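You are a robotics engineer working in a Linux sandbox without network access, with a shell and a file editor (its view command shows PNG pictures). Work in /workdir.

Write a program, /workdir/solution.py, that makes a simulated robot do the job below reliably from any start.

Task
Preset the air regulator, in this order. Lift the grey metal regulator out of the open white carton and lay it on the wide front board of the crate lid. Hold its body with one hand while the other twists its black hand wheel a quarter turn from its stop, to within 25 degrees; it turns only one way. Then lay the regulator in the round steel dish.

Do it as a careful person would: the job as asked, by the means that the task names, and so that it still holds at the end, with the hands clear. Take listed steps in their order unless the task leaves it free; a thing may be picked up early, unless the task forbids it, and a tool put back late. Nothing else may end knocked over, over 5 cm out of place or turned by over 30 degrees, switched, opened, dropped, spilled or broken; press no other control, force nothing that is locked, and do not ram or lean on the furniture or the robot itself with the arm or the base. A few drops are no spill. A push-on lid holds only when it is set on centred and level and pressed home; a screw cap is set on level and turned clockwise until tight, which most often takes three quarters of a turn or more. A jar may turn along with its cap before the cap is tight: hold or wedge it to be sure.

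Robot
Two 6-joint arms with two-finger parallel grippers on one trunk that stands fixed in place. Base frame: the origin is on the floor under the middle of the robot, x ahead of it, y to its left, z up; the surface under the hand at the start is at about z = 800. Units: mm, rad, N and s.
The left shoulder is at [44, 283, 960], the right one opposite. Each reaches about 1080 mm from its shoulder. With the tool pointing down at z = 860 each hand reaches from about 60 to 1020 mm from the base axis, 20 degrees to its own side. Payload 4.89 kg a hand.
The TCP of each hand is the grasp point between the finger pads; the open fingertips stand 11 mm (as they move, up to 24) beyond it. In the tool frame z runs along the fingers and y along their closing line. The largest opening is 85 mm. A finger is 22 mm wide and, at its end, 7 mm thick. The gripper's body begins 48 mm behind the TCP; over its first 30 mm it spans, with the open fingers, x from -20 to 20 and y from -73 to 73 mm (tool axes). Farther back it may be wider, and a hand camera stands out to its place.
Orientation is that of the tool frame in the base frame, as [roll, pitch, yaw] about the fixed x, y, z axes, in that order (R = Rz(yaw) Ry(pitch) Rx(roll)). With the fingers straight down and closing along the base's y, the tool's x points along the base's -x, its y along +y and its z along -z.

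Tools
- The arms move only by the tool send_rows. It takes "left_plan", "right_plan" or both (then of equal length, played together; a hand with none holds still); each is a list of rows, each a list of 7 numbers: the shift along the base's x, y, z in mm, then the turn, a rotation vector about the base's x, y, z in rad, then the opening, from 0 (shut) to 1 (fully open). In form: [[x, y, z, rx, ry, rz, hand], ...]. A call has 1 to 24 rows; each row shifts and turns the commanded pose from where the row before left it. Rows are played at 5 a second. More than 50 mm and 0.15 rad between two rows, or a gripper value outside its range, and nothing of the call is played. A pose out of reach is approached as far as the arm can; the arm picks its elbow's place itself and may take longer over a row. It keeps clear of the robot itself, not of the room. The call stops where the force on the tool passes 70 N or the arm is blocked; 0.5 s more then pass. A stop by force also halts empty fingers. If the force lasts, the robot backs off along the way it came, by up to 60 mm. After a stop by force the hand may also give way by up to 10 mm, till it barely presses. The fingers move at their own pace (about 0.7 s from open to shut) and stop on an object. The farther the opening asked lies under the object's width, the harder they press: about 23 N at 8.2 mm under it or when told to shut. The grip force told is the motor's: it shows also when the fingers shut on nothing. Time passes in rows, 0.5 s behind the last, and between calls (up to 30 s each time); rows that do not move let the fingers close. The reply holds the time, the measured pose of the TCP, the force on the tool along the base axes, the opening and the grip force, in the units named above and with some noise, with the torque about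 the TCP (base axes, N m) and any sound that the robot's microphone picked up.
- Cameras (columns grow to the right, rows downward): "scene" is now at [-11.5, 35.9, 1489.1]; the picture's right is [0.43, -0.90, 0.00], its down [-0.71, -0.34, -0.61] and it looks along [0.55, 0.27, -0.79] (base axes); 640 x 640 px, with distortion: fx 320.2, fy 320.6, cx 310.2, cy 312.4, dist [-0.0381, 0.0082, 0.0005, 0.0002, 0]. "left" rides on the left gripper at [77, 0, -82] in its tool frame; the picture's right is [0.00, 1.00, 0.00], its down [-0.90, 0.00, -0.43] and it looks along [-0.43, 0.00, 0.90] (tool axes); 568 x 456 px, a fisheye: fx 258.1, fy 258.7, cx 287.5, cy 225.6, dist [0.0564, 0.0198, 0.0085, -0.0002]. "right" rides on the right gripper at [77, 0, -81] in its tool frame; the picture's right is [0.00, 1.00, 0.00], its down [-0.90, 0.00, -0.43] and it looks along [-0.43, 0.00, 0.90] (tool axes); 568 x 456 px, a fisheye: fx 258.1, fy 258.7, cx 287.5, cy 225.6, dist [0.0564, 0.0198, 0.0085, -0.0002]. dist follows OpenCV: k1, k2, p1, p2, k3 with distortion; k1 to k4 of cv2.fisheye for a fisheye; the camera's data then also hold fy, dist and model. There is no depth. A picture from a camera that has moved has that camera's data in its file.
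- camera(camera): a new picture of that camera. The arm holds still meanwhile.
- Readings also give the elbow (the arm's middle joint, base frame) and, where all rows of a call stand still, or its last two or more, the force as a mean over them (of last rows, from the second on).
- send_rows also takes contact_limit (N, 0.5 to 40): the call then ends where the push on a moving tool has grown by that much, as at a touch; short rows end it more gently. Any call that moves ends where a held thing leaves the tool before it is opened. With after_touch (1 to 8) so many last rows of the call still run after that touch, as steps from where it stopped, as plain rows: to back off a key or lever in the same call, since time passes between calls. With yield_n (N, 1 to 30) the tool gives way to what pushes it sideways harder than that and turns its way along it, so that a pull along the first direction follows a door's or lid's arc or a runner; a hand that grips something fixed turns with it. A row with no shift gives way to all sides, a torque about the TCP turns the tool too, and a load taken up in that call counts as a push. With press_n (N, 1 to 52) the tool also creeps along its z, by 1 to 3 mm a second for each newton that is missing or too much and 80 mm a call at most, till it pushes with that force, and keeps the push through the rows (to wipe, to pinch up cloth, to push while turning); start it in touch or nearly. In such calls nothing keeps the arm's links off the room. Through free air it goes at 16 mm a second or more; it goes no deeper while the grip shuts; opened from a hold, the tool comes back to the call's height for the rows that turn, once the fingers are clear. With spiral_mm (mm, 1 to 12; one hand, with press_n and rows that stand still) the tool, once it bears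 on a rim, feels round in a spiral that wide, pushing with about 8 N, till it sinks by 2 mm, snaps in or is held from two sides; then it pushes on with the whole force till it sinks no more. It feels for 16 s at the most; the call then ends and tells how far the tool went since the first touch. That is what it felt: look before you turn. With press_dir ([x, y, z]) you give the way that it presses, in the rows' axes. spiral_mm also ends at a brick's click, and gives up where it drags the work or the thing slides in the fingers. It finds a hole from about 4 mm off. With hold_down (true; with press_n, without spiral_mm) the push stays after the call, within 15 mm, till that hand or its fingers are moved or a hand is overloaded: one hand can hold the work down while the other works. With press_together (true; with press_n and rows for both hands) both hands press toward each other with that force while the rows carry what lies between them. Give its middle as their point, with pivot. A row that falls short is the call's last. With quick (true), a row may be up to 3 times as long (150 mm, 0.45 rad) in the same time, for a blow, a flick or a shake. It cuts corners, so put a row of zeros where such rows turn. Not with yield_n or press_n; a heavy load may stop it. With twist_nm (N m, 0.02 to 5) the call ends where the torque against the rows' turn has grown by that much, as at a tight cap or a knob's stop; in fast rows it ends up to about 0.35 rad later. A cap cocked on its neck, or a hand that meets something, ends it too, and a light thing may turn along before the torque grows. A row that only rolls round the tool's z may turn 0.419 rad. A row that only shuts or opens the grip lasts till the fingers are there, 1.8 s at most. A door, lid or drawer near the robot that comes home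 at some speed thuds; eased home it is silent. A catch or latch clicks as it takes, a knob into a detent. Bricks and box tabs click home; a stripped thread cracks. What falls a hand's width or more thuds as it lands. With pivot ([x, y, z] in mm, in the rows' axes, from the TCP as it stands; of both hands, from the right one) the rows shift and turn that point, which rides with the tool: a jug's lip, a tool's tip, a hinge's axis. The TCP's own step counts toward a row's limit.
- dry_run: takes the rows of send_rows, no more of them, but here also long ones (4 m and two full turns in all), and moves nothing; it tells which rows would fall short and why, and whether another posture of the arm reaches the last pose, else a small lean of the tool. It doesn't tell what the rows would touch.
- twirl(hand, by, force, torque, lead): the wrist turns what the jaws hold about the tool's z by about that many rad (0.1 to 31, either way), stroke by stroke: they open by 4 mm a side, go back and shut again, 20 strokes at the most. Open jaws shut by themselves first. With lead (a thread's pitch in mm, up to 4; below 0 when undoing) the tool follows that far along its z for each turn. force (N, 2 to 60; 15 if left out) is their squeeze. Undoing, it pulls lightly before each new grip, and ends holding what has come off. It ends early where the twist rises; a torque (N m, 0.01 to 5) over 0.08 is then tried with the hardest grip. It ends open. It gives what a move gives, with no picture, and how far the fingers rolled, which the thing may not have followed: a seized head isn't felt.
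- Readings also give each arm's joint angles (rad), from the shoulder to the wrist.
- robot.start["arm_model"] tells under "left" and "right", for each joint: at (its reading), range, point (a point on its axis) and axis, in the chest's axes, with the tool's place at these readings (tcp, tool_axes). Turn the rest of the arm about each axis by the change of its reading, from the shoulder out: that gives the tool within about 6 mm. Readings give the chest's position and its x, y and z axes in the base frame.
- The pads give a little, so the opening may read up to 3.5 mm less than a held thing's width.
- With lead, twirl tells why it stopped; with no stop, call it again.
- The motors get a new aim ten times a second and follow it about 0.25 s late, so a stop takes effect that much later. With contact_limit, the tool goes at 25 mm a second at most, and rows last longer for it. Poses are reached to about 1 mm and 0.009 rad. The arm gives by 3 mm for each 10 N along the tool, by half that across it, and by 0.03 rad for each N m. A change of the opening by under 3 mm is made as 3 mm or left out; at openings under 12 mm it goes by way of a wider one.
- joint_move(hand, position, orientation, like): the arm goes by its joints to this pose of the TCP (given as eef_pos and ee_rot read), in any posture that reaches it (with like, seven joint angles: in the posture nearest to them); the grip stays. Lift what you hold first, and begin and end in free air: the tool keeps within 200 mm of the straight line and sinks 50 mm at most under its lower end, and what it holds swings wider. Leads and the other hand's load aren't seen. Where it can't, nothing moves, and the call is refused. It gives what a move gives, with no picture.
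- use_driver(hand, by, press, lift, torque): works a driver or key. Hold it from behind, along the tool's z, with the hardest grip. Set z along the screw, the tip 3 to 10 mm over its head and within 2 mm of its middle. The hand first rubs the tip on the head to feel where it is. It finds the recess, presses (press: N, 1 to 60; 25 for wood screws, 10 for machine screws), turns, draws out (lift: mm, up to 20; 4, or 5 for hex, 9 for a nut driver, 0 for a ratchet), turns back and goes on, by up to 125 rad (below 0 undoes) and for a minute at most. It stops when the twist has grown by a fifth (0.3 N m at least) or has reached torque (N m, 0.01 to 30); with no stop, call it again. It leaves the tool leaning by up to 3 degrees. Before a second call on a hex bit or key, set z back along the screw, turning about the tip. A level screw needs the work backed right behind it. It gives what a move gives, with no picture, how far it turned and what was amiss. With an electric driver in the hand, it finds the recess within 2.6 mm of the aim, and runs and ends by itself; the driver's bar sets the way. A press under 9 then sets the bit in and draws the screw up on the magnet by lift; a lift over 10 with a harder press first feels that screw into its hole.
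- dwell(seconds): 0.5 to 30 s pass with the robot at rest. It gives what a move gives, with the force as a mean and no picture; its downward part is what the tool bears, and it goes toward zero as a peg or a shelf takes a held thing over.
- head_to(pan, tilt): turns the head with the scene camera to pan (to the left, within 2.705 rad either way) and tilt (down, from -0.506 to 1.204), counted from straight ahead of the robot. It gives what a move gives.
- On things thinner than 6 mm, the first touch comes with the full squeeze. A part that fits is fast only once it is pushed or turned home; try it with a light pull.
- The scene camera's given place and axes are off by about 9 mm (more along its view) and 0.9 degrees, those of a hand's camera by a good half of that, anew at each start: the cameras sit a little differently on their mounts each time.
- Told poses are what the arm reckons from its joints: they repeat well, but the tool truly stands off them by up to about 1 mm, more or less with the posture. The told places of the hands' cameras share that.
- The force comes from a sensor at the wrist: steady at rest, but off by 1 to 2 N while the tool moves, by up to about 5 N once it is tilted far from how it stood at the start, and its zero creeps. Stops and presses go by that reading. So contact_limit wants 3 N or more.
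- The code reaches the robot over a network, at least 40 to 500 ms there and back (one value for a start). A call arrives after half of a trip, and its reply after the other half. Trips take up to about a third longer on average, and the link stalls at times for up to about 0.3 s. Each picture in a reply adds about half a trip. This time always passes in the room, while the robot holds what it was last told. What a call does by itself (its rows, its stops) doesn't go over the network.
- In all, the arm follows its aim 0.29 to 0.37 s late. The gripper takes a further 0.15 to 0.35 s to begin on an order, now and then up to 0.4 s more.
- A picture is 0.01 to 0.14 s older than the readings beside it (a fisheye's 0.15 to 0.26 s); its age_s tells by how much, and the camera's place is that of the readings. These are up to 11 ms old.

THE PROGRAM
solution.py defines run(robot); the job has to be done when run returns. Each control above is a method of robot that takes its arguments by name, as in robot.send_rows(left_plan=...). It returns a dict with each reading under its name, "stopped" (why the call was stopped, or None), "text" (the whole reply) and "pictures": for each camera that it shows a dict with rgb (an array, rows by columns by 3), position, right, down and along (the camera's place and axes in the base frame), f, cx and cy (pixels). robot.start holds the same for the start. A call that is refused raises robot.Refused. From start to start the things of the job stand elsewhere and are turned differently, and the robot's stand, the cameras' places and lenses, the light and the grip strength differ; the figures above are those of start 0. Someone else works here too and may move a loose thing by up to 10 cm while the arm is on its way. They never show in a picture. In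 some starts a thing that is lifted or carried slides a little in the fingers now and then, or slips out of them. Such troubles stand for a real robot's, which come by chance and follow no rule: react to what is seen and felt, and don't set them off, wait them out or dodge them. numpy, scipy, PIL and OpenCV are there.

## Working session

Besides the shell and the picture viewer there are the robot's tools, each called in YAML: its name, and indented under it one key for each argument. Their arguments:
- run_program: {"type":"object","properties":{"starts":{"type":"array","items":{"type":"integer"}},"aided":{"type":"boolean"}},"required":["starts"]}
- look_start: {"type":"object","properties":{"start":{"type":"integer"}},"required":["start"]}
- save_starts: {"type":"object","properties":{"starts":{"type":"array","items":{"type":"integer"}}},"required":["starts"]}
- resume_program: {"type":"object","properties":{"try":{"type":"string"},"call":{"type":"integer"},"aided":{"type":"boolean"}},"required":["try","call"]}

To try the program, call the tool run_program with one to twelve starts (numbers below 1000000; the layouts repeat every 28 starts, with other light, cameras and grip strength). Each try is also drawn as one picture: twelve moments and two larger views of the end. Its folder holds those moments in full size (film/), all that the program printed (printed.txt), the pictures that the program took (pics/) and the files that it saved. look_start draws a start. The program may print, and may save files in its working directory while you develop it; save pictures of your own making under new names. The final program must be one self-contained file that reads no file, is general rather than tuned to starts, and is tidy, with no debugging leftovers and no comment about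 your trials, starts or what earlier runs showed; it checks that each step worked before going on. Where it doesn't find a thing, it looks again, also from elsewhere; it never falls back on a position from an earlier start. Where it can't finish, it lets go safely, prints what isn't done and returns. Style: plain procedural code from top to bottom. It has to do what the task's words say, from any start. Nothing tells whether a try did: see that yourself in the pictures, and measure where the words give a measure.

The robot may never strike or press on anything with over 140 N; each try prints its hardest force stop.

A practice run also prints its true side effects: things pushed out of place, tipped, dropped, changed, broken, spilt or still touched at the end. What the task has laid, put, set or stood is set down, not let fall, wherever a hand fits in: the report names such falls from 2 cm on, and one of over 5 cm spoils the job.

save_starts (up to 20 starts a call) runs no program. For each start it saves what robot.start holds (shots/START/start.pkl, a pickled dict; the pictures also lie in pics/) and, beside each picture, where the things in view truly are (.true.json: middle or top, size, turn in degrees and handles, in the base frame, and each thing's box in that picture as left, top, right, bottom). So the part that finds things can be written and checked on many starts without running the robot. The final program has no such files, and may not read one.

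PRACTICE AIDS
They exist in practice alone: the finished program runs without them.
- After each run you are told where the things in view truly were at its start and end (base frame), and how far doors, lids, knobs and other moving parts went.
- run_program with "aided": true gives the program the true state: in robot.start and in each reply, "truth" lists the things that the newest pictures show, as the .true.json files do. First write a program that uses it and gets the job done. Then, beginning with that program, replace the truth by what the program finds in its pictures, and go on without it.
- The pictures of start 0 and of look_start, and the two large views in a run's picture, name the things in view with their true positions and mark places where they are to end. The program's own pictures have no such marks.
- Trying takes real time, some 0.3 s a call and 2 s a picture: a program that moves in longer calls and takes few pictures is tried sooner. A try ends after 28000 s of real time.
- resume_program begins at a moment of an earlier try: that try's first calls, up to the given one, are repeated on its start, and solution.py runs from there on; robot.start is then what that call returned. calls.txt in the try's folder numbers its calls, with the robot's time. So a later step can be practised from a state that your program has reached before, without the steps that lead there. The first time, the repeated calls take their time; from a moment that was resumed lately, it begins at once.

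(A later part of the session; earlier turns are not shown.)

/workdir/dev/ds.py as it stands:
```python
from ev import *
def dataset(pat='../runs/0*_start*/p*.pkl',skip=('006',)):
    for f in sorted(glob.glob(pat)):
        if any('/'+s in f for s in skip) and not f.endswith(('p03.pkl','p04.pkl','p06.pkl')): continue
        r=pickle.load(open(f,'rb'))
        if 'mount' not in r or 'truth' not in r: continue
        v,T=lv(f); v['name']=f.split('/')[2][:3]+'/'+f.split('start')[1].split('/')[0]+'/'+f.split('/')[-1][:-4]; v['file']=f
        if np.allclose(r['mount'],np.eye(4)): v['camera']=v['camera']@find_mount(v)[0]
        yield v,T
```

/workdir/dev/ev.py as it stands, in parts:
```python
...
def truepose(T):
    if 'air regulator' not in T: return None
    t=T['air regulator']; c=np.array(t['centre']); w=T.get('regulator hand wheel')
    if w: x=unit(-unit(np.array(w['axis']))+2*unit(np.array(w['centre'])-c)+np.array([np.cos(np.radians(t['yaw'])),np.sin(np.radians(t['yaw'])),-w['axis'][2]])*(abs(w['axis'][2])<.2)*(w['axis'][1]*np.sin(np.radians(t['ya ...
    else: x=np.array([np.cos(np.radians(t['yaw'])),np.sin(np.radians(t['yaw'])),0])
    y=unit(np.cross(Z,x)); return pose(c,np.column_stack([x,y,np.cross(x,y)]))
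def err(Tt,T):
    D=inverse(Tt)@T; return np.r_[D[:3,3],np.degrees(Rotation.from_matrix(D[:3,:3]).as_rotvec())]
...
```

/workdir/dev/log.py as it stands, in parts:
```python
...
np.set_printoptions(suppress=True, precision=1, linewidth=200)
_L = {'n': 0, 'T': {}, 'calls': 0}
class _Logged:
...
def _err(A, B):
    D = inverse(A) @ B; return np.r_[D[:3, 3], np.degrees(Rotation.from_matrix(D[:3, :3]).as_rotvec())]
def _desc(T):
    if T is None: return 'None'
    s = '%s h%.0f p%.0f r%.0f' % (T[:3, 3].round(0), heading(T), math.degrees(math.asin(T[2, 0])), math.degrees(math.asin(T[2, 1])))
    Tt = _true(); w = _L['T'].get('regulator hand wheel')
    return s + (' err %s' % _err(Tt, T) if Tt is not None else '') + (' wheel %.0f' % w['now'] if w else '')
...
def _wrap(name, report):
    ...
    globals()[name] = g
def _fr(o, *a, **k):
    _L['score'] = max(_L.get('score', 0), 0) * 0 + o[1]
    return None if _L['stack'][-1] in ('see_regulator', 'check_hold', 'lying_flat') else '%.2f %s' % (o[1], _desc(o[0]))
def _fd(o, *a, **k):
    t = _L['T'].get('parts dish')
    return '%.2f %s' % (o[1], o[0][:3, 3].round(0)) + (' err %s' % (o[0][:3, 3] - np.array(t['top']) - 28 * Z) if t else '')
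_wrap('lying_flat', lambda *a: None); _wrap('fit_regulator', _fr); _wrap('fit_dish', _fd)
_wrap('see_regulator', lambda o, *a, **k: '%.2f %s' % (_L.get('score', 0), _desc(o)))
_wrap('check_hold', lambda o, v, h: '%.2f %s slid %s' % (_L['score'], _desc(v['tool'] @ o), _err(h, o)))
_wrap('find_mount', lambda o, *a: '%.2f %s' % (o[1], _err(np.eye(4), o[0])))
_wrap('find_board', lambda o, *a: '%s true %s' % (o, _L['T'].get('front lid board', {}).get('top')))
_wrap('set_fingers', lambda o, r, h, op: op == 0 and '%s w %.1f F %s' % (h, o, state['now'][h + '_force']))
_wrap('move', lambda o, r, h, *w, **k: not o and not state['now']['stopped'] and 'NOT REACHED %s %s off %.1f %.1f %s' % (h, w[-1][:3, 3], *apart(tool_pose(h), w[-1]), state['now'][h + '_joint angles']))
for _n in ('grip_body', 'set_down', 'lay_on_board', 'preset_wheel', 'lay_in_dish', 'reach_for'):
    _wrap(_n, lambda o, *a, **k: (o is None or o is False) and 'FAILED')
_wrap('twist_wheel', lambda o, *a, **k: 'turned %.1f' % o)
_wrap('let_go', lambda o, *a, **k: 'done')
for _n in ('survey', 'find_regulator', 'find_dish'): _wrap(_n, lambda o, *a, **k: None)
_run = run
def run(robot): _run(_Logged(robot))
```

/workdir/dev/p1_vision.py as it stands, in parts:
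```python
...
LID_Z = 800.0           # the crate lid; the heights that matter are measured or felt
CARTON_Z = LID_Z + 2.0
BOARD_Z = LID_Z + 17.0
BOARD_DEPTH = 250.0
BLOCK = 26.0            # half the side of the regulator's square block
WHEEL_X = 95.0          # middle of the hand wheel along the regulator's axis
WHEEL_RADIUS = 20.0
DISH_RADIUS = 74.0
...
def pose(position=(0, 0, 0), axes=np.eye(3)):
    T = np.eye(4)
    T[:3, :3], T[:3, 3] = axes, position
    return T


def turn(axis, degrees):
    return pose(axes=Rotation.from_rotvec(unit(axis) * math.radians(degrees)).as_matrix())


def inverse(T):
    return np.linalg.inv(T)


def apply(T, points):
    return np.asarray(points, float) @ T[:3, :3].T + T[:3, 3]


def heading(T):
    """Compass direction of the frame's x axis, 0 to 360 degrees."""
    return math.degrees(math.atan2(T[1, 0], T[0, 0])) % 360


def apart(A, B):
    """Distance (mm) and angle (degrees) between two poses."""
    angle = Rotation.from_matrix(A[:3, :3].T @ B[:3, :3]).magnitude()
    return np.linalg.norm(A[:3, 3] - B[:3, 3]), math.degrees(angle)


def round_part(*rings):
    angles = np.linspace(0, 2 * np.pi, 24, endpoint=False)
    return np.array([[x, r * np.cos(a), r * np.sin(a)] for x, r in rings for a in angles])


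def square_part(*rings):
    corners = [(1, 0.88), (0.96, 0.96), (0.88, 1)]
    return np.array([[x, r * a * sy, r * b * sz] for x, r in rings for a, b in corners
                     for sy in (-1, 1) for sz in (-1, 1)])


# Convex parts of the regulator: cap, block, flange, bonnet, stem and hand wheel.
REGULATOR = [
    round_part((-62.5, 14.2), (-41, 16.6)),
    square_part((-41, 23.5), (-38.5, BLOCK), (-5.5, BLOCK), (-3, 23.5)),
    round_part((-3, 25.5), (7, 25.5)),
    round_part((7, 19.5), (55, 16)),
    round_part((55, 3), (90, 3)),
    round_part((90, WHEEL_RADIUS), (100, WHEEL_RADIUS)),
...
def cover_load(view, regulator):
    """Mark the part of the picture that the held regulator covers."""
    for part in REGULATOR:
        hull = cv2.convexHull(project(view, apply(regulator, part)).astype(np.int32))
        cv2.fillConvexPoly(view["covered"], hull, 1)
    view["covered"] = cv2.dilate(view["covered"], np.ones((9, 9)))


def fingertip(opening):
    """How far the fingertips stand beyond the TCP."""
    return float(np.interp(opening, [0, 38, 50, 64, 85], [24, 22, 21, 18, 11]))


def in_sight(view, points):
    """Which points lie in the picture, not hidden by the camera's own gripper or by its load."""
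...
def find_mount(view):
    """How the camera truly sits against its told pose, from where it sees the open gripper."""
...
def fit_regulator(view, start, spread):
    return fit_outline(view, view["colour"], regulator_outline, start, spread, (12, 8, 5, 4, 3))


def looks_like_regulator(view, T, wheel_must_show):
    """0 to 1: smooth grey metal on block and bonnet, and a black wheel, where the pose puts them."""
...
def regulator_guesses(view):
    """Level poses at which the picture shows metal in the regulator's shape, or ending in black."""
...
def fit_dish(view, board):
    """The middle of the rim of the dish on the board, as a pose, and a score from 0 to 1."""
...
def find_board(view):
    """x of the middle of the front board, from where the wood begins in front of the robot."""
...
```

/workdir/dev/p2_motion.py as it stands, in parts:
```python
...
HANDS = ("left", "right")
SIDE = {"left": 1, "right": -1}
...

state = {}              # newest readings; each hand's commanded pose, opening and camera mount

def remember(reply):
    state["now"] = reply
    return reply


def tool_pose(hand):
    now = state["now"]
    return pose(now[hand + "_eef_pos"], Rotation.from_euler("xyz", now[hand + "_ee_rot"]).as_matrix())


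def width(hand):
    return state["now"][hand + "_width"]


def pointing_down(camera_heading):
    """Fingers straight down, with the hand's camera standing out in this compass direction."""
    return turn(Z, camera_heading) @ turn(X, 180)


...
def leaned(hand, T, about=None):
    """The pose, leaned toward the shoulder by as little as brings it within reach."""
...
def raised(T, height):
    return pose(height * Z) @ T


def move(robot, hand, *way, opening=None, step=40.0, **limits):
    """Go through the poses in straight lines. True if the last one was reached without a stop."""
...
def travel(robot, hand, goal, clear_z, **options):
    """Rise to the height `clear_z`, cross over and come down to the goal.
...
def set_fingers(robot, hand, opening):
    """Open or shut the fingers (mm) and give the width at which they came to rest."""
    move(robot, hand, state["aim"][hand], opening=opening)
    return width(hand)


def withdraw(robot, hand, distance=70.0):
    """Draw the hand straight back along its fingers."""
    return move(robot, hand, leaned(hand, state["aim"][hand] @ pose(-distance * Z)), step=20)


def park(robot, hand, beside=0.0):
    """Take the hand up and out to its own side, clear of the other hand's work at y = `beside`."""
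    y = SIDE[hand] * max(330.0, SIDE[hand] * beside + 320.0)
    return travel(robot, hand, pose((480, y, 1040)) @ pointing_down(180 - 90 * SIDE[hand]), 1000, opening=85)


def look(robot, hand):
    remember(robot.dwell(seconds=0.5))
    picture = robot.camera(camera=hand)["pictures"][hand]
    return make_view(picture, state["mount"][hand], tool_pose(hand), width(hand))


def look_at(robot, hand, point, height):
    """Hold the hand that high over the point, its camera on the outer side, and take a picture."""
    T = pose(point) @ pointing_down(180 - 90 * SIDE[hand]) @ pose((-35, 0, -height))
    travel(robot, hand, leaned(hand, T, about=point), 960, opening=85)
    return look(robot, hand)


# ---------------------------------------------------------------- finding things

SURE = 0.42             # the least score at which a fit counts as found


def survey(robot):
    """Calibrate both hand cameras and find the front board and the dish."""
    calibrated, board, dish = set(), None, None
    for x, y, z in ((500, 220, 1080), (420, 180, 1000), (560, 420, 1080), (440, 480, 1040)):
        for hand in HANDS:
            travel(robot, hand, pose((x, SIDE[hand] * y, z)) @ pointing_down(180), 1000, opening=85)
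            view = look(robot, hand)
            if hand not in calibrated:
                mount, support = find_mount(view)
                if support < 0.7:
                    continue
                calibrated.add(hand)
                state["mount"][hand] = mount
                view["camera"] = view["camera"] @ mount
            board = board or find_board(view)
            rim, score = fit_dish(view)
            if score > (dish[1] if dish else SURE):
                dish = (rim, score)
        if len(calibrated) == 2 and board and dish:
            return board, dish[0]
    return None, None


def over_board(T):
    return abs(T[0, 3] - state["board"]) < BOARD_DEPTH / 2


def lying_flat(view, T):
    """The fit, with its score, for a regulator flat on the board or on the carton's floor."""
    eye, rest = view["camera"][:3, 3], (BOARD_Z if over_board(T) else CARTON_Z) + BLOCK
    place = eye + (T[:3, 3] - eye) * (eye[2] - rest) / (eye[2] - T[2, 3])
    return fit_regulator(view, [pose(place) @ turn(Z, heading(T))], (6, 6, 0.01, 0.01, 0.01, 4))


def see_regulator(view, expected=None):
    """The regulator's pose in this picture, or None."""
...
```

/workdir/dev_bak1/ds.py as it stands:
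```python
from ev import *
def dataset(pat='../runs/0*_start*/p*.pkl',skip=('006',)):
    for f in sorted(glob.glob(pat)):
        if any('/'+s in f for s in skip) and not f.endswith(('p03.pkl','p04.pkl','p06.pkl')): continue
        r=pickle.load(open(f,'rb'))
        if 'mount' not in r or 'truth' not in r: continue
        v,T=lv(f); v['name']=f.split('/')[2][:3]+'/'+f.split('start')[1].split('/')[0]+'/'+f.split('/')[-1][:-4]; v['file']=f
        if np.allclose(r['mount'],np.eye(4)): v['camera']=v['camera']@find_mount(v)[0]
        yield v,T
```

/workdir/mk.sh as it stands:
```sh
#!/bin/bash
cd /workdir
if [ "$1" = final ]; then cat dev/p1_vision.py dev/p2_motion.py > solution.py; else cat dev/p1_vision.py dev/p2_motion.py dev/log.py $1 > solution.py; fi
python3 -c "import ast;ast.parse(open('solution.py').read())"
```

```bash
cd /workdir && python3 - <<'E'
s=open('dev/p2_motion.py').read()
head=s[:s.index('# ---------------------------------------------------------------- finding things')]
head=head.replace('''state = {}              # newest readings; each hand's commanded pose, opening and camera mount''',
'''# What is known so far: the newest readings; each hand's commanded pose, opening and camera mount;
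# the board, the dish, and where the regulator lay in the carton.
state = {}''')
old=head[head.index('def look_at'):]
new='''def look_at(robot, hand, place):
    """Hold the hand high over the place (x, y), its camera on the outer side, and take a picture."""
    point = np.array([*place, BOARD_Z + BLOCK])
    T = pose(point) @ pointing_down(180 - 90 * SIDE[hand]) @ pose((-35, 0, -190))
    travel(robot, hand, leaned(hand, T, about=point), 960, opening=85)
    return look(robot, hand)


'''
head=head.replace(old,new)
rest='''# ---------------------------------------------------------------- finding things

REGULATOR_SCORE = 0.45  # the least scores at which a fit counts as found
DISH_SCORE = 0.62


def survey(robot):
    """Calibrate both hand cameras and find the front board and the dish. True if all is found."""
    calibrated = set()
    for x, y, z in ((500, 220, 1080), (420, 180, 1000), (560, 420, 1080), (440, 480, 1040)):
        for hand in HANDS:
            travel(robot, hand, pose((x, SIDE[hand] * y, z)) @ pointing_down(180), 1000, opening=85)
            view = look(robot, hand)
            if hand not in calibrated:
                mount, support = find_mount(view)
                if support < 0.7:
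                    continue
                calibrated.add(hand)
                state["mount"][hand] = mount
                view["camera"] = view["camera"] @ mount
            state["board"] = state["board"] or find_board(view)
            if state["board"]:
                see_dish(view)
        if len(calibrated) == 2 and state["dish"] is not None:
            return True
    return False


def see_dish(view):
    """Note where the dish stands, if this picture shows it."""
    rim, score = fit_dish(view, state["board"])
    if score > DISH_SCORE:
        state["dish"] = rim
    return score > DISH_SCORE


def over_board(T):
    return abs(T[0, 3] - state["board"]) < BOARD_DEPTH / 2 + 10


def see_regulator(view, expected=None):
    """The regulator's pose in this picture, or None."""
    def scored(start, spread, wheel_must_show):
        T, support = fit_regulator(view, start, spread)
        return T, support * looks_like_regulator(view, T, wheel_must_show)

    def flat(T):
        """One picture tells height poorly, so try T lying flat on the board or the carton's floor."""
        eye, rest = view["camera"][:3, 3], (BOARD_Z if over_board(T) else CARTON_Z) + BLOCK
        place = eye + (T[:3, 3] - eye) * (eye[2] - rest) / (eye[2] - T[2, 3])
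        return scored(pose(place) @ turn(Z, heading(T)), (6, 6, 0.01, 0.01, 0.01, 4), False)

    fits = [] if expected is None else [scored(expected, (6, 6, 4, 4, 3, 5), False)]
    if not fits or fits[0][1] < REGULATOR_SCORE + 0.12:
        fits += [scored(guess, (10, 10, 8, 8, 8, 8), True) for guess in regulator_guesses(view)]
    T, score = max(fits, key=lambda fit: fit[1], default=(None, 0.0))
    if score < REGULATOR_SCORE:
        return None
    level, level_score = flat(T)
    return level if level_score > 0.85 * score else T


def find_regulator(robot, hand, places, expected=None):
    """Look at one place after the other until the regulator is seen from nearly straight above."""
    for place in places:
        T = see_regulator(look_at(robot, hand, place), expected)
        if T is not None and math.dist(T[:2, 3], place) > 70:
            T = see_regulator(look_at(robot, hand, T[:2, 3]), T)
        if T is not None:
            return T
    return None


def around(T, radius=120.0):
    return [T[:2, 3] + radius * np.array(step) for step in ((0, 0), (0, -1), (0, 1), (1, 0), (-1, 0))]


# ---------------------------------------------------------------- grasping and setting down

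# Grasps on the block: the tool in the regulator's frame, the opening before, the width to be felt.
# DEEP and HOLDING pass beside the ports. SHALLOW stays over the ports and over what lies around;
# NARROW also fits between the carton's walls; ENDS needs no room at the sides at all.
DEEP = dict(tool=pose((1, 0, 13)), opening=72, width=2 * BLOCK)
HOLDING = dict(tool=pose((1, 0, 13)) @ turn(Y, -10), opening=72, width=2 * BLOCK)
SHALLOW = dict(tool=pose((-8, 0, 31)), opening=72, width=2 * BLOCK)
NARROW = dict(tool=pose((-8, -1.5, 31)), opening=59.5, width=2 * BLOCK)
ENDS = dict(tool=pose((BLOCK_X, 0, 40)) @ turn(Z, 90), opening=59.5, width=49)

CARRY_Z = 916.0         # height of the regulator's axis that clears the carton and the loose parts


def in_carton(regulator):
    bed = state["bed"]
    return not over_board(regulator) if bed is None else math.dist(regulator[:2, 3], bed[:2, 3]) < 40


def usual_grasp(regulator):
    if in_carton(regulator):
        return NARROW
    off_dish = math.dist(regulator[:2, 3], state["dish"][:2, 3]) > DISH_RADIUS + 50
    return DEEP if over_board(regulator) and off_dish else SHALLOW


def tool_for(regulator, grasp):
    """The tool's pose for the grasp: not rolled far, its camera not pointing away from the robot."""
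    roll = math.degrees(math.atan2(regulator[2, 1], regulator[2, 2]))
    upright = regulator @ turn(X, np.clip((roll + 45) % 90 - 45, -20, 20) - roll)
    T = upright @ grasp["tool"] @ pointing_down(0)
    return T if 65 < heading(T) <= 245 else T @ turn(Z, 180)


def hover_over(robot, hand, regulator, grasp):
    """Hold the fingers just over the regulator and aim anew. Gives its pose, or None if it has gone."""
    clear_z = CARRY_Z + 45
    for _ in range(4):
        goal = tool_for(regulator, grasp)
        over = leaned(hand, raised(goal, regulator[2, 3] + 80 - goal[2, 3]))
        if not travel(robot, hand, over, clear_z, opening=grasp["opening"]):
            return None
        seen = see_regulator(look(robot, hand), regulator)
        if seen is None or apart(seen, regulator)[0] > 25:
            return None
        if math.dist(seen[:2, 3], regulator[:2, 3]) < 5 and apart(seen, regulator)[1] < 8:
            return seen
        regulator, clear_z = seen, 0.0
    return None


def descend(robot, hand, regulator, grasp):
    """Feel the way down round the block, stepping aside where a fingertip lands on something."""
    goal = tool_for(regulator, grasp)
    height = tool_pose(hand)[2, 3] - goal[2, 3] - 3
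    for _ in range(4):
        move(robot, hand, leaned(hand, raised(goal, height)))
        untouched = np.array(state["now"][hand + "_torque"])
        way = [leaned(hand, raised(goal, h)) for h in (height / 2, 0)]
        if move(robot, hand, *way, step=5, contact_limit=6) or apart(tool_pose(hand), way[-1])[0] < 4:
            return True
        tool = tool_pose(hand)
        touching_side = -np.sign((state["now"][hand + "_torque"] - untouched) @ tool[:3, 0])
        on_block = tool[2, 3] - fingertip(grasp["opening"]) < regulator[2, 3] + BLOCK + 5
        goal = goal @ pose(touching_side * (2.5 if on_block else -2.5) * Y)
        height = tool[2, 3] - goal[2, 3] + 10
    return False


def grip(robot, hand, regulator, grasp):
    """Shut the hand on the block. Gives the regulator's pose in the tool frame, or None."""
    regulator = hover_over(robot, hand, regulator, grasp)
    if regulator is None:
        return None
    if not descend(robot, hand, regulator, grasp) or abs(set_fingers(robot, hand, 0) - grasp["width"]) > 3.5:
        set_fingers(robot, hand, grasp["opening"])
        withdraw(robot, hand)
        return None
    if grasp is NARROW:
        state["bed"] = regulator
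    held = inverse(tool_pose(hand)) @ regulator
    face = held[:3, abs(held[1, :3]).argmax()]
    squared = pose(axes=Rotation.from_rotvec(np.cross(face * np.sign(face[1]), Y)).as_matrix())
    middle = apply(held, BLOCK_X * X)
    return pose(middle * [1, 0, 1]) @ squared @ pose(-middle) @ held


def take_regulator(robot, hand, places, expected=None):
    """Find the regulator and grip it, by the block's ends if the usual grasp fails where it lies.

    Gives its pose in the tool frame and the grasp, or None twice.
    """
    failed_at = None
    for _ in range(6):
        regulator = find_regulator(robot, hand, places, expected)
        if regulator is None:
            break
        stuck = failed_at is not None and math.dist(failed_at[:2, 3], regulator[:2, 3]) < 12
        grasp = ENDS if stuck else usual_grasp(regulator)
        held = grip(robot, hand, regulator, grasp)
        if held is not None:
            return held, grasp
        failed_at, expected = None if stuck else regulator, regulator
        places = [regulator[:2, 3], *places]
    return None, None


def holding(hand):
    return state["opening"][hand] == 0 and width(hand) > 44


def carry(robot, hand, held, goal, height):
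    """Lift the regulator's axis to that height and take it over the goal. True if it is still held."""
    start = state["aim"][hand]
    rise = height - (start @ held)[2, 3]
    lift = [leaned(hand, raised(start, share * rise)) for share in (0.15, 0.45, 1)]
    if rise > 3 and not move(robot, hand, *lift, step=15):
        return False
    over = leaned(hand, raised(goal, height - goal[2, 3]) @ inverse(held))
    return travel(robot, hand, over, 0.0, step=30) and holding(hand)


def check_hold(view, held):
    """Where the regulator now sits in the fingers (tool frame): it may have slid or tipped."""
    closing = abs(held[1, :3])
    spread = np.r_[8 - 7 * closing, 0.5 + 9.5 * closing]
    fits = [fit_regulator(view, view["tool"] @ pose((x, 0, z)) @ turn(Y, tip) @ held, spread) for x, z, tip in
            ((0, 0, 0), (8, 0, 0), (-8, 0, 0), (0, 8, 0), (0, 3, 12), (0, 3, -12), (0, 3, 24), (0, 3, -24))]
    T, support = max(fits, key=lambda fit: fit[1])
    return inverse(view["tool"]) @ T if support > 0.35 else held


def set_down(robot, hand, held, goal):
    """Lower the regulator to the goal until it is borne, let go and draw back. False if it is not."""
    goal = goal @ inverse(held)
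    high = min(40.0, state["aim"][hand][2, 3] - goal[2, 3])
    move(robot, hand, leaned(hand, raised(goal, high)), step=20)
    for height, step in ((10, 5), (-12, 2)):
        if holding(hand) and not move(robot, hand, leaned(hand, raised(goal, height)), step=step, contact_limit=4):
            remember(robot.dwell(seconds=0.5))
            if not holding(hand) or tool_pose(hand)[2, 3] > goal[2, 3] + 9:
                return False
            release(robot, hand)
            return True
    return False


def release(robot, hand):
    set_fingers(robot, hand, max(width(hand), 2 * BLOCK) + 8)
    withdraw(robot, hand)


def let_go(robot, hand):
    """Open the hand without dropping anything: what it still holds is lowered to rest first."""
    remember(robot.dwell(seconds=1.0))
    if holding(hand):
        here = state["aim"][hand]
        move(robot, hand, raised(here, min(0.0, LID_Z + 20 - here[2, 3])), step=3, contact_limit=4)
    release(robot, hand)


# ---------------------------------------------------------------- the three steps

def work_spot():
    """The regulator's pose in the middle of the board, wheel to the right, well off the dish."""
    dish_y = state["dish"][1, 3]
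    y = max(90.0, dish_y + 300) if dish_y < 90 else min(90.0, dish_y - 260)
    return pose((state["board"], y, BOARD_Z + BLOCK)) @ turn(Z, 270)


def lay_on_board(robot, places, spot):
    """Fetch the regulator with the left hand and lay it at the spot. True once it is set down there."""
    for _ in range(6):
        held, grasp = take_regulator(robot, "left", places)
        if held is None:
            return False
        regulator, bed = tool_pose("left") @ held, state["bed"]
        places = [regulator[:2, 3], *places]
        if grasp is ENDS and bed is not None and in_carton(regulator) and regulator[2, 3] < bed[2, 3] + 5:
            # It lies against a wall: put it back in the middle, where the firmer grasp fits.
            if carry(robot, "left", held, bed, bed[2, 3] + 10) and set_down(robot, "left", held, bed):
                continue
        elif carry(robot, "left", held, spot, spot[2, 3] + 55 if grasp is DEEP else CARRY_Z):
            for _ in range(2):
                move(robot, "left", raised(spot, 55) @ inverse(held))
                held = check_hold(look(robot, "left"), held)
                if set_down(robot, "left", held, spot):
                    return True
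                if not holding("left"):
                    break
        let_go(robot, "left")
        places = around(tool_pose("left")) + places
    return False


def wheel_grasp(regulator, roll, back=0.0):
    """The tool across the wheel's rim, leaning away from the body and rolled about the wheel's axis."""
    return (regulator @ pose(WHEEL_X * X) @ turn(-X, roll) @ turn(Y, 20)
            @ pose((15 + back) * Z) @ pointing_down(0))


def twist_wheel(robot, regulator, turned):
    """Turn the wheel on to a quarter turn, in short strokes that keep the fingers off the board.

    Angles count clockwise as seen from the wheel's end. Gives the angle reached.
    """
    def roll_now():
        fingers = inverse(regulator)[:3, :3] @ tool_pose("right")[:3, 1]
        return math.degrees(math.atan2(fingers[2], -fingers[1]))

    def roll_to(roll, **limits):
        arc = np.linspace(roll_now(), roll, 7)[1:]
        return move(robot, "right", *[wheel_grasp(regulator, a) for a in arc], **limits)

    def on_wheel():
        return abs(width("right") - 2 * WHEEL_RADIUS) < 4

    if not travel(robot, "right", wheel_grasp(regulator, 0, 45), regulator[2, 3] + 130, opening=54):
        return turned
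    seen, support = fit_regulator(look(robot, "right"), regulator, (4, 3, 1.5, 0.1, 0.5, 0.3))
    if support < 0.35 or apart(seen, regulator)[0] > 10:
        return turned
    regulator = seen
    way = wheel_grasp(regulator, 0, 42), wheel_grasp(regulator, 0)
    if not move(robot, "right", *way, step=5, contact_limit=6):
        return turned
    sense = -1 if turned < 0 else 1
    for _ in range(8):
        stroke = sense * min(31.0, 90 - abs(turned))
        if abs(stroke) < 4 or not roll_to(-stroke / 2):
            break
        set_fingers(robot, "right", 0)
        if not on_wheel() or not holding("left"):
            break
        before = roll_now()
        free = roll_to(stroke / 2, twist_nm=0.45)
        if not on_wheel():
            break
        turned += roll_now() - before
        set_fingers(robot, "right", 54)
        if not free and abs(turned) < 20:
            sense, turned = -sense, 0.0
    set_fingers(robot, "right", 54)
    roll_to(0)
    return turned


def preset_wheel(robot, spot):
    """Hold the body on the board with the left hand and turn the wheel with the right.

    Gives the regulator's pose once the wheel stands at a quarter turn, else None.
    """
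    turned = 0.0
    for _ in range(8):
        regulator = find_regulator(robot, "left", around(spot), spot)
        if regulator is None:
            return None
        if math.dist(regulator[:2, 3], spot[:2, 3]) > 60 or abs(heading(regulator) - heading(spot)) > 25:
            if not lay_on_board(robot, around(regulator), spot):
                return None
            continue
        held = grip(robot, "left", regulator, HOLDING)
        if held is None:
            continue
        regulator = tool_pose("left") @ held
        turned = twist_wheel(robot, regulator, turned)
        withdraw(robot, "right")
        park(robot, "right", regulator[1, 3])
        release(robot, "left")
        if abs(abs(turned) - 90) < 8:
            return regulator
    return None


def resting_in_dish():
    """The regulator is longer than the dish: its block lies on the floor, its stem on the rim."""
    return state["dish"] @ turn(Z, 270) @ pose(3 * X) @ turn(Y, -3.5)


def bring_to_dish(robot, hand, held, height):
    """Carry the regulator over the dish, wherever that now stands, and set it down in it."""
    misses = 0
    for _ in range(10):
        goal = resting_in_dish()
        goal[:2, 3] = around(goal)[misses % 5]
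        if not carry(robot, hand, held, goal, height):
            return False
        view = look(robot, hand)
        held = check_hold(view, held)
        cover_load(view, view["tool"] @ held)
        misses = 0 if see_dish(view) else misses + 1
        if misses == 0 and math.dist(goal[:2, 3], resting_in_dish()[:2, 3]) < 8:
            if set_down(robot, hand, held, resting_in_dish()):
                return True
        if not holding(hand):
            return False
    return False


def lay_in_dish(robot, regulator):
    """Lay the regulator in the dish with the hand that reaches both best. True once it is seen there."""
    both = regulator, state["dish"]
    hand = min(HANDS, key=lambda h: max(math.dist(T[:3, 3], state["shoulder"][h]) for T in both))
    other = HANDS[1 - HANDS.index(hand)]
    park(robot, other, SIDE[other] * max(SIDE[other] * T[1, 3] for T in both))
    places = around(regulator)
    for _ in range(6):
        held, _ = take_regulator(robot, hand, places, regulator)
        if held is None:
            return False
        height = state["dish"][2, 3] + 48 if over_board(tool_pose(hand)) else CARRY_Z
        if bring_to_dish(robot, hand, held, height):
            for place in around(state["dish"]):
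                view = look_at(robot, hand, place)
                seen = see_regulator(view, resting_in_dish()) if see_dish(view) else None
                if seen is not None:
                    break
            if seen is not None and apart(seen, resting_in_dish())[0] < 25:
                return True
        else:
            let_go(robot, hand)
        regulator, places = resting_in_dish(), around(tool_pose(hand)) + places
    return False


def do_job(robot):
    """Gives None, or the part of the job that is not done."""
    if not survey(robot):
        return "the board or the dish was not found, so nothing is done"
    spot = work_spot()
    park(robot, "right", spot[1, 3])
    places = [(state["board"] + behind, y) for behind in (430, 220, 0) for y in (200, 0, 400)]
    if not lay_on_board(robot, places, spot):
        return "the regulator is not on the board, its wheel is not turned and it is not in the dish"
    regulator = preset_wheel(robot, spot)
    if regulator is None:
        return "the wheel is not at a quarter turn and the regulator is not in the dish"
    if not lay_in_dish(robot, regulator):
        return "the regulator is not in the dish"
    return None


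def run(robot):
    remember(robot.start)
    chest = np.array(robot.start["chest position"], float)
    state.update(board=None, dish=None, bed=None,
                 shoulder={hand: chest + robot.start["arm_model"][hand]["point"][0] for hand in HANDS},
                 aim={hand: tool_pose(hand) for hand in HANDS},
                 opening={hand: 85 for hand in HANDS},
                 mount={hand: np.eye(4) for hand in HANDS})
    try:
        undone = do_job(robot)
    except robot.Refused as refusal:
        undone = f"the job is unfinished, as a call was refused ({refusal})"
    for hand in HANDS:
        if state["opening"][hand] == 0:
            let_go(robot, hand)
    print("Not done: " + undone if undone else "Done: the regulator is preset and lies in the dish.")
'''
open('dev/p2_motion.py','w').write(head+rest)
s=open('dev/p1_vision.py').read()
s=s.replace("WHEEL_X = 95.0 ","BLOCK_X = -17.0         # middle of the block, with its flange, along the regulator's axis\nWHEEL_X = 95.0 ")
open('dev/p1_vision.py','w').write(s)

s=open('dev/log.py').read()
i=s.index('def _fr(o'); j=s.index('_run = run')
s=s[:i]+'''def _fr(o, *a, **k):
    _L['sup'] = o[1]; _L['best'] = max(_L.get('best', 0), o[1])
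    return '%.2f %s' % (o[1], _desc(o[0])) if _L['stack'][-1] == 'twist_wheel' else None
def _ll(o, *a, **k): _L['sc'] = _L.get('sc', []) + [o * _L['sup']]
def _sr(o, *a, **k):
    sc = _L.pop('sc', [0]); return '%.2f/%.2f n%d %s' % (max(sc), sc[-1], len(sc), _desc(o))
def _fd(o, *a, **k):
    t = _L['T'].get('parts dish')
    return '%.2f %s' % (o[1], o[0][:3, 3].round(0)) + (' err %s' % (o[0][:3, 3] - np.array(t['top']) - 28 * Z) if t else '')
_wrap('fit_regulator', _fr); _wrap('fit_dish', _fd); _wrap('looks_like_regulator', _ll); _wrap('see_regulator', _sr)
_ch = check_hold
def check_hold(v, h): _L['best'] = 0; return _ch(v, h)
_wrap('check_hold', lambda o, v, h: '%.2f %s slid %s' % (_L['best'], _desc(v['tool'] @ o), _err(h, o)))
_wrap('find_mount', lambda o, *a: o[1] < .8 and '%.2f %s' % (o[1], _err(np.eye(4), o[0])))
_wrap('find_board', lambda o, *a: '%s true %s' % (o and round(o), _L['T'].get('front lid board', {}).get('top')))
_wrap('set_fingers', lambda o, r, h, op: op == 0 and '%s w %.1f F %s' % (h, o, state['now'][h + '_force']))
_wrap('move', lambda o, r, h, *w, **k: not o and not state['now']['stopped'] and 'NOT REACHED %s %s off %.1f %.1f %s' % (h, w[-1][:3, 3], *apart(tool_pose(h), w[-1]), state['now'][h + '_joint angles']))
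_wrap('grip', lambda o, r, h, T, g: [n for n in ('DEEP', 'HOLDING', 'SHALLOW', 'NARROW', 'ENDS') if globals()[n] is g][0] + (' FAILED' if o is None else ''))
for _n in ('set_down', 'lay_on_board', 'preset_wheel', 'lay_in_dish', 'hover_over', 'descend', 'carry', 'bring_to_dish'):
    _wrap(_n, lambda o, *a, **k: (o is None or o is False) and 'FAILED')
_wrap('twist_wheel', lambda o, *a, **k: 'turned %.1f' % o)
_wrap('let_go', lambda o, *a, **k: 'done')
for _n in ('survey', 'find_regulator'): _wrap(_n, lambda o, *a, **k: None)
'''+s[j:]
# keep the tool reply short: write the log to a file
s=s.replace("_L = {'n': 0,","import builtins as _b\n_logf = open('log.txt', 'w')\ndef print(*a):\n    _b.print(*a, file=_logf, flush=True)\n    if 'one:' in str(a[0]): _b.print(*a)\n_L = {'n': 0,")
open('dev/log.py','w').write(s)
E
./mk.sh && cd dev && cat > t.py <<'E'
from ds import *
exec(open('p2_motion.py').read())
t0=time.time(); n=0
for v,T in dataset('../runs/00[789]_start*/p*.pkl'):
    if v['opening']<55: continue
    state['board']={'0':405,'3':505,'4':405,'7':505,'11':505}[v['name'].split('/')[1]]
    Tt=truepose(T); n+=1
    vis=Tt is not None and in_sight(v,apply(Tt,[(-50,0,15),(0,0,25),(50,0,15),(95,0,0)])).all() and np.linalg.norm(Tt[:3,3]-v['camera'][:3,3])<400
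    F=see_regulator(v)
    if F is None:
        if vis: print(v['name'],'MISSED',apply(inverse(v['tool']),Tt[:3,3]))
    elif Tt is None: print(v['name'],'FALSE')
    else:
        e=err(Tt,F)
        if abs(e).max()>2: print(v['name'],e,'' if vis else 'notvis')
print(n,time.time()-t0)
E
python3 t.py
```

```text
007/0/p06 [  3.1   1.4 -10.8  -0.8  -3.6  -0.3] 
007/0/p13 [-0.9  0.7 -1.9 -3.8 -3.3 -0.4] 
007/0/p16 [-0.8  0.4 -0.6  3.1 -0.5 -0.1] 
007/0/p33 [-3.4 -3.4 -4.7  2.1 -1.9  2. ] 
008/11/p06 [-0.6 -0.8 -5.9 -2.6 -3.8  0. ] 
008/3/p06 [ 0.7  0.6 -7.2 -2.6 -3.8  0.2] 
008/4/p19 [ 0.1  0.4 -0.5  3.2 -0.7  0.1] 
009/11/p08 MISSED [ -6.8  -4.5 101.8]
009/11/p10 [-2.5  2.3 -1.5  0.3 -1.9 -1.5] 
009/4/p09 MISSED [ -0.7 -17.1  83. ]
009/4/p10 [-0.7  1.5 -2.  -7.5 -1.5 -0.8] notvis
100 165.92052555084229
```

```bash
cd /workdir/dev && cat > t.py <<'E'
from ds import *
import p1_vision as P
D=[]
for v,T in dataset('../runs/00[789]_start*/p*.pkl'):
    Tt=truepose(T)
    if Tt is None or '008/7' in v['name'] and int(v['name'][-2:])>6: continue
    if np.linalg.norm(Tt[:3,3]-v['camera'][:3,3])>300 or not in_sight(v,apply(Tt,[(-50,0,15),(0,0,25),(50,0,15)])).all(): continue
    D.append((v,Tt))
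print(len(D))
def model(dc,db,df,dn,e0=0):
    return [round_part((-62.5+e0,14.2-dc),(-41,16.6-dc)),square_part((-41,23.5-db),(-38.5,26-db),(-5.5,26-db),(-3,23.5-db)),round_part((-3,25.5-df),(7,25.5-df)),round_part((7,19.5-dn),(55,16-dn)),round_part((55,3),(90,3)),round_part((90,20),(100,20))]
for d in [(0,0,0,0),(.5,.5,.5,.5),(.5,1,.5,.5),(.8,1,1,.8),(.5,1.4,1,.5),(1,1.4,1.4,1)]:
    P.REGULATOR[:]=model(*d); E=[];S=[];S0=[];k=[]
    for v,Tt in D:
        F,s=fit_regulator(v,Tt,(10,10,8,8,8,8)); E.append(err(Tt,F)); S.append(s)
        S0.append(fit_regulator(v,Tt,(6,6,.01,.01,.01,4))[1]); k.append(0 if v['opening']>80 else 1 if v['opening']>55 else 2)
    E,S,S0,k=map(np.array,(E,S,S0,k))
    print(d)
    for i,n in enumerate(('look','hover','held')): print('  ',n,'%.2f %.2f min ratio %.2f'%(S[k==i].mean(),S0[k==i].mean(),(S0/S)[k==i].min()),E[k==i].mean(0),E[k==i].std(0))
E
python3 t.py
```

```text
72
(0, 0, 0, 0)
   look 0.77 0.72 min ratio 0.82 [-0.3  0.3 -3.3 -0.  -1.8 -0.1] [1.3 0.6 3.  3.  1.6 0.3]
   hover 0.71 0.71 min ratio 0.86 [ 2.4  0.5 -5.  -2.1 -1.9 -0.3] [2.2 0.9 1.7 2.2 0.7 0.6]
   held 0.79 0.72 min ratio 0.77 [ 0.1 -0.3 -1.2 -1.1 -0.6  0.1] [0.8 1.1 1.4 1.2 0.7 0.8]
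(0.5, 0.5, 0.5, 0.5)
   look 0.78 0.75 min ratio 0.90 [-0.4  0.5 -2.4 -0.4 -1.4 -0.1] [1.1 0.6 3.  2.7 1.7 0.4]
   hover 0.72 0.73 min ratio 0.85 [ 1.2  0.4 -2.7 -1.7 -0.9 -0.2] [1.9 0.8 1.7 2.6 0.8 0.5]
   held 0.75 0.70 min ratio 0.79 [-0.2 -0.1  0.3 -1.3 -0.  -0. ] [0.8 1.1 1.  1.3 0.7 0.7]
(0.5, 1, 0.5, 0.5)
   look 0.79 0.78 min ratio 0.89 [-0.5  0.6 -2.1 -0.1 -1.5 -0.2] [0.9 0.7 2.8 3.1 1.7 0.8]
   hover 0.74 0.72 min ratio 0.76 [ 0.2  0.3 -0.5 -1.6 -0.1 -0.1] [1.6 0.8 1.7 3.  1.  0.6]
   held 0.72 0.60 min ratio 0.58 [-0.4 -0.1  1.5 -2.   0.2 -0.2] [0.8 0.9 1.1 1.6 1.4 0.7]
(0.8, 1, 1, 0.8)
   look 0.76 0.77 min ratio 0.93 [-0.4  0.8 -2.   1.4 -1.3 -0.3] [1.  0.9 3.4 3.6 1.9 0.8]
   hover 0.71 0.69 min ratio 0.82 [ 0.4  0.4 -0.5 -1.3  0.  -0.2] [1.8 0.9 1.8 2.6 1.  0.7]
   held 0.69 0.61 min ratio 0.70 [-0.6  0.   1.7 -1.9  0.4 -0.2] [1.1 1.1 1.  2.2 1.2 0.7]
(0.5, 1.4, 1, 0.5)
   look 0.77 0.76 min ratio 0.79 [-0.4  0.9 -2.8  1.6 -2.  -0.5] [1.  1.  3.3 3.7 1.8 1.2]
   hover 0.72 0.68 min ratio 0.85 [-0.1  0.2  1.  -1.8  0.7 -0. ] [1.7 0.9 1.6 3.1 1.2 0.7]
   held 0.69 0.60 min ratio 0.73 [-0.5 -0.1  2.5 -2.4  0.3 -0.3] [0.9 1.1 1.5 2.4 1.8 0.8]
(1, 1.4, 1.4, 1)
   look 0.73 0.74 min ratio 0.79 [-0.3  1.2 -2.2  2.8 -1.4 -0.6] [1.  1.  3.5 4.3 1.6 1. ]
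   hover 0.71 0.64 min ratio 0.75 [-0.1  0.2  1.3 -1.5  0.8 -0.1] [1.7 1.1 1.8 3.5 1.3 0.7]
   held 0.69 0.54 min ratio 0.60 [-0.7 -0.   2.6 -2.3  1.  -0.1] [1.2 1.  1.1 2.1 1.2 0.7]
```

```bash
cd /workdir && python3 - <<'E'
s=open('dev/p1_vision.py').read()
old=s[s.index('# Convex parts of the regulator'):s.index('    round_part((55, 3), (90, 3)),')]
new='''# Convex parts of the regulator as they show in a picture, where their shaded edges fade a little:
# cap, block, flange, bonnet, stem and hand wheel.
REGULATOR = [
    round_part((-62.5, 13.7), (-41, 16.1)),
    square_part((-41, 22.8), (-38.5, 25.3), (-5.5, 25.3), (-3, 22.8)),
    round_part((-3, 25), (7, 25)),
    round_part((7, 19), (55, 15.5)),
'''
s=s.replace(old,new); open('dev/p1_vision.py','w').write(s)
s=open('dev/p2_motion.py').read()
s=s.replace("level_score > 0.85 * score","level_score > 0.82 * score"); open('dev/p2_motion.py','w').write(s)
E
./mk.sh
```

```text
(no output)
```

run_program:
  starts: [7,4,13,8]
  aided: true

```text
start 7: the program ran to its end; ended at 266 s after 144 calls; force stops 0; side effects: none; picture: runs/010_start7/film.png
truly, at the start (base frame, mm): air regulator middle [951.0, 191.0, 828.0], turned -88.0 degrees; front lid board top [515.0, 20.0, 817.0], turned -90.0 degrees; regulator hand wheel middle [954.0, 96.0, 828.0], turned to -0.0 degrees (shut 0.0, open 2160.0); parts dish top [561.0, -21.0, 831.0], turned -86.0 degrees; 8 x 20 x 6 mm valve seat middle [705.0, 212.0, 804.0], turned -90.0 degrees; chevron seal set middle [722.0, 158.0, 814.0], turned -90.0 degrees; rubber valve cup middle [735.0, 212.0, 806.0], turned -90.0 degrees; grey wiper ring middle [735.0, 252.0, 805.0], turned -90.0 degrees; thermal switch middle [705.0, 127.0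, 804.0], turned -88.0 degrees; small cup bag middle [746.0, 213.0, 804.0]; grey guide bush middle [760.0, 252.0, 808.0], turned -55.0 degrees; small bush bag middle [758.0, 253.0, 803.0]; chevron seal set middle [748.0, 119.0, 821.0], turned 122.0 degrees; valve parts bag middle [763.0, 230.0, 805.0]; 53 mm O-ring middle [716.0, -167.0, 804.0], turned -90.0 degrees; 45 mm O-ring middle [724.0, -154.0, 808.0], turned -90.0 degrees
truly, at the end (base frame, mm): air regulator middle [561.0, -25.0, 859.0], turned -90.0 degrees; front lid board top [515.0, 20.0, 817.0], turned -90.0 degrees; regulator hand wheel middle [561.0, -119.0, 864.0], turned to 91.7 degrees (shut 0.0, open 2160.0); parts dish top [561.0, -21.0, 831.0], turned -86.0 degrees; regulator adjusting screw middle [561.0, -100.0, 863.0], slid to 0.3 (shut 0.0, open 8.0); steel parts dish middle [561.0, -21.0, 838.0], turned -86.0 degrees; 64 mm O-ring middle [721.0, 27.0, 817.0], turned -90.0 degrees; 43 x 59 x 6.5 mm piston seal middle [715.0, 26.0, 812.0], turned -90.0 degrees; 28 x 50 x 5 mm rod seal middle [728.0, -53.0, 804.0], turned -90.0 degrees; 46 mm O-ring middle [749.0, -51.0, 815.0], turned -91.0 degrees; 28 x 50 x 7 mm rod seal middle [746.0, -57.0, 810.0], turned -90.0 degrees; grey rubber washer middle [734.0, -56.0, 801.0], turned -90.0 degrees; 42 x 65 x 7 mm piston seal middle [723.0, 25.0, 805.0], turned -90.0 degrees; grey rubber diaphragm middle [717.0, 26.0, 801.0], turned -90.0 degrees; 45 mm O-ring middle [724.0, -154.0, 808.0], turned -90.0 degrees; rod seal bag middle [746.0, -63.0, 805.0]
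truly, parts that move: regulator hand wheel turns from 0 (shut) to 2160 (open) degrees: -0 at the start, -0 to 92 on the way, 91.7 at the end; carton lid turns from 0 (shut) to 150 (open) degrees: 150 at the start, 150 to 150 on the way, 150 at the end; regulator adjusting screw slides from 0 (shut) to 8 (open) mm: -0 at the start, -0 to 0.3 on the way, 0.3 at the end
Done: the regulator is preset and lies in the dish.

start 4: the program ran to its end; ended at 188 s after 96 calls; force stops 0; side effects: none; picture: runs/010_start4/film.png
truly, at the start (base frame, mm): air regulator middle [851.0, 241.0, 828.0], turned -88.0 degrees; front lid board top [415.0, 70.0, 817.0], turned -90.0 degrees; regulator hand wheel middle [854.0, 146.0, 828.0], turned to -0.0 degrees (shut 0.0, open 2160.0); parts dish top [481.0, -194.0, 831.0], turned 82.0 degrees; steel parts dish middle [481.0, -194.0, 838.0], turned 82.0 degrees; 45 mm O-ring middle [624.0, -104.0, 808.0], turned -90.0 degrees; 53 mm O-ring middle [616.0, -117.0, 804.0], turned -90.0 degrees; o-ring bag middle [645.0, -115.0, 804.0]; 9 x 16 x 3.5 mm stem seal middle [622.0, -109.0, 803.0], turned -90.0 degrees; flat flange gasket middle [616.0, -115.0, 801.0], turned -90.0 degrees; 14 mm O-ring middle [664.0, -115.0, 802.0], turned -90.0 degrees; small o-ring bag middle [670.0, -115.0, 802.0]; steel hex nipple middle [732.0, -119.0, 810.0], turned 88.0 degrees; grey wiper ring middle [635.0, 302.0, 805.0], turned -90.0 degrees; 8 x 20 x 6 mm valve seat middle [605.0, 262.0, 804.0], turned -90.0 degrees; push-in elbow middle [739.0, -67.0, 812.0], turned 177.0 degrees
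truly, at the end (base frame, mm): air regulator middle [481.0, -198.0, 859.0], turned -90.0 degrees; front lid board top [415.0, 70.0, 817.0], turned -90.0 degrees; regulator hand wheel middle [481.0, -292.0, 864.0], turned to 87.9 degrees (shut 0.0, open 2160.0); parts dish top [481.0, -194.0, 831.0], turned 83.0 degrees; regulator adjusting screw middle [481.0, -273.0, 863.0], slid to 0.3 (shut 0.0, open 8.0); steel parts dish middle [481.0, -194.0, 838.0], turned 83.0 degrees; 53 mm O-ring middle [616.0, -117.0, 804.0], turned -90.0 degrees; 45 mm O-ring middle [624.0, -104.0, 808.0], turned -90.0 degrees; flat flange gasket middle [616.0, -115.0, 801.0], turned -90.0 degrees; 9 x 16 x 3.5 mm stem seal middle [622.0, -109.0, 803.0], turned -90.0 degrees; o-ring bag middle [645.0, -115.0, 804.0]; 14 mm O-ring middle [664.0, -130.0, 802.0], turned -90.0 degrees; 14 mm O-ring middle [664.0, -115.0, 802.0], turned -90.0 degrees; small o-ring bag middle [670.0, -115.0, 802.0]; 32 mm O-ring middle [640.0, 520.0, 802.0], turned -90.0 degrees; 14 mm O-ring middle [677.0, -123.0, 803.0], turned -90.0 degrees
truly, parts that move: regulator hand wheel turns from 0 (shut) to 2160 (open) degrees: -0 at the start, -0 to 88 on the way, 87.9 at the end; carton lid turns from 0 (shut) to 150 (open) degrees: 150 at the start, 150 to 150 on the way, 150 at the end; regulator adjusting screw slides from 0 (shut) to 8 (open) mm: -0 at the start, -0 to 0.3 on the way, 0.3 at the end
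Done: the regulator is preset and lies in the dish.

start 13: the program ran to its end; ended at 193 s after 112 calls; force stops 0; side effects: none; picture: runs/010_start13/film.png
truly, at the start (base frame, mm): air regulator middle [851.0, 141.0, 828.0], turned -88.0 degrees; front lid board top [415.0, -30.0, 817.0], turned -90.0 degrees; regulator hand wheel middle [854.0, 46.0, 828.0], turned to -0.0 degrees (shut 0.0, open 2160.0); parts dish top [440.0, -298.0, 831.0], turned -55.0 degrees; steel parts dish middle [440.0, -298.0, 838.0], turned -55.0 degrees; 45 mm O-ring middle [624.0, -204.0, 808.0], turned -90.0 degrees; 53 mm O-ring middle [616.0, -217.0, 804.0], turned -90.0 degrees; 9 x 16 x 3.5 mm stem seal middle [622.0, -209.0, 803.0], turned -90.0 degrees; flat flange gasket middle [616.0, -215.0, 801.0], turned -90.0 degrees; o-ring bag middle [644.0, -215.0, 804.0]; parts scale tare button middle [617.0, 685.0, 819.0], slid to -0.0 (shut 0.0, open 2.0); 14 mm O-ring middle [664.0, -230.0, 802.0], turned -90.0 degrees; 14 mm O-ring middle [664.0, -215.0, 802.0], turned -90.0 degrees; 46 mm O-ring middle [649.0, -101.0, 815.0], turned -91.0 degrees; small o-ring bag middle [670.0, -215.0, 802.0]; 28 x 50 x 5 mm rod seal middle [628.0, -103.0, 804.0], turned -90.0 degrees
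truly, at the end (base frame, mm): air regulator middle [440.0, -302.0, 859.0], turned -90.0 degrees; front lid board top [415.0, -30.0, 817.0], turned -90.0 degrees; regulator hand wheel middle [440.0, -396.0, 865.0], turned to 88.6 degrees (shut 0.0, open 2160.0); parts dish top [440.0, -298.0, 831.0], turned -55.0 degrees; regulator adjusting screw middle [440.0, -377.0, 863.0], slid to 0.3 (shut 0.0, open 8.0); steel parts dish middle [440.0, -298.0, 838.0], turned -55.0 degrees; 32 mm O-ring middle [640.0, 420.0, 802.0], turned -90.0 degrees; 53 mm O-ring middle [616.0, -217.0, 804.0], turned -90.0 degrees; flat flange gasket middle [616.0, -215.0, 801.0], turned -90.0 degrees; 45 mm O-ring middle [624.0, -204.0, 808.0], turned -90.0 degrees; 9 x 16 x 3.5 mm stem seal middle [622.0, -209.0, 803.0], turned -90.0 degrees; 32 mm O-ring middle [675.0, 395.0, 802.0], turned -90.0 degrees; open poly bag middle [682.0, 408.0, 801.0]; o-ring bag middle [644.0, -215.0, 804.0]; 14 mm O-ring middle [664.0, -230.0, 802.0], turned -90.0 degrees; 14 mm O-ring middle [664.0, -215.0, 802.0], turned -90.0 degrees
truly, parts that move: regulator hand wheel turns from 0 (shut) to 2160 (open) degrees: -0 at the start, -0 to 88.6 on the way, 88.6 at the end; parts scale tare button slides from 0 (shut) to 2 (open) mm: -0 at the start, -0 to -0 on the way, -0 at the end; carton lid turns from 0 (shut) to 150 (open) degrees: 150 at the start, 150 to 150 on the way, 150 at the end; regulator adjusting screw slides from 0 (shut) to 8 (open) mm: -0 at the start, -0 to 0.3 on the way, 0.3 at the end
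Done: the regulator is preset and lies in the dish.

start 8: the program ran to its end; ended at 184 s after 110 calls; force stops 0; side effects: parts dish was pushed out of place; picture: runs/010_start8/film.png
truly, at the start (base frame, mm): air regulator middle [901.0, 141.0, 828.0], turned -88.0 degrees; front lid board top [465.0, -30.0, 817.0], turned -90.0 degrees; regulator hand wheel middle [904.0, 46.0, 828.0], turned to -0.0 degrees (shut 0.0, open 2160.0); parts dish top [391.0, -449.0, 831.0], turned -172.0 degrees; 53 mm O-ring middle [666.0, -217.0, 804.0], turned -90.0 degrees; flat flange gasket middle [666.0, -215.0, 801.0], turned -90.0 degrees; 45 mm O-ring middle [674.0, -204.0, 808.0], turned -90.0 degrees; 9 x 16 x 3.5 mm stem seal middle [672.0, -209.0, 803.0], turned -90.0 degrees; chevron seal set middle [672.0, 108.0, 814.0], turned -90.0 degrees; o-ring bag middle [694.0, -215.0, 804.0]; thermal switch middle [655.0, 77.0, 804.0], turned -88.0 degrees; 8 x 20 x 6 mm valve seat middle [655.0, 162.0, 804.0], turned -90.0 degrees; steel parts dish middle [391.0, -449.0, 838.0], turned -172.0 degrees; 14 mm O-ring middle [714.0, -230.0, 802.0], turned -90.0 degrees; chevron seal set middle [698.0, 69.0, 821.0], turned 122.0 degrees; small o-ring bag middle [720.0, -215.0, 802.0]
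truly, at the end (base frame, mm): air regulator middle [388.0, -538.0, 859.0], turned -90.0 degrees; front lid board top [465.0, -30.0, 817.0], turned -90.0 degrees; regulator hand wheel middle [389.0, -632.0, 865.0], turned to 88.2 degrees (shut 0.0, open 2160.0); parts dish top [388.0, -532.0, 831.0], turned -168.0 degrees; regulator adjusting screw middle [389.0, -613.0, 863.0], slid to 0.3 (shut 0.0, open 8.0); steel parts dish middle [388.0, -532.0, 838.0], turned -168.0 degrees; 32 mm O-ring middle [690.0, 420.0, 802.0], turned -90.0 degrees; 32 mm O-ring middle [725.0, 395.0, 802.0], turned -90.0 degrees; open poly bag middle [732.0, 408.0, 801.0]; check card middle [705.0, 565.0, 800.0], turned -94.0 degrees; grey wiper ring middle [685.0, 202.0, 805.0], turned -90.0 degrees; 8 x 20 x 6 mm valve seat middle [655.0, 162.0, 804.0], turned -90.0 degrees; adjustable spanner middle [690.0, -490.0, 808.0], turned -65.0 degrees; grey guide bush middle [710.0, 202.0, 808.0], turned -55.0 degrees; small bush bag middle [708.0, 203.0, 803.0]; rubber valve cup middle [685.0, 162.0, 806.0], turned -90.0 degrees
truly, parts that move: regulator hand wheel turns from 0 (shut) to 2160 (open) degrees: -0 at the start, -0 to 88.5 on the way, 88.2 at the end; carton lid turns from 0 (shut) to 150 (open) degrees: 150 at the start, 150 to 150 on the way, 150 at the end; regulator adjusting screw slides from 0 (shut) to 8 (open) mm: -0 at the start, -0 to 0.3 on the way, 0.3 at the end
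Done: the regulator is preset and lies in the dish.
```

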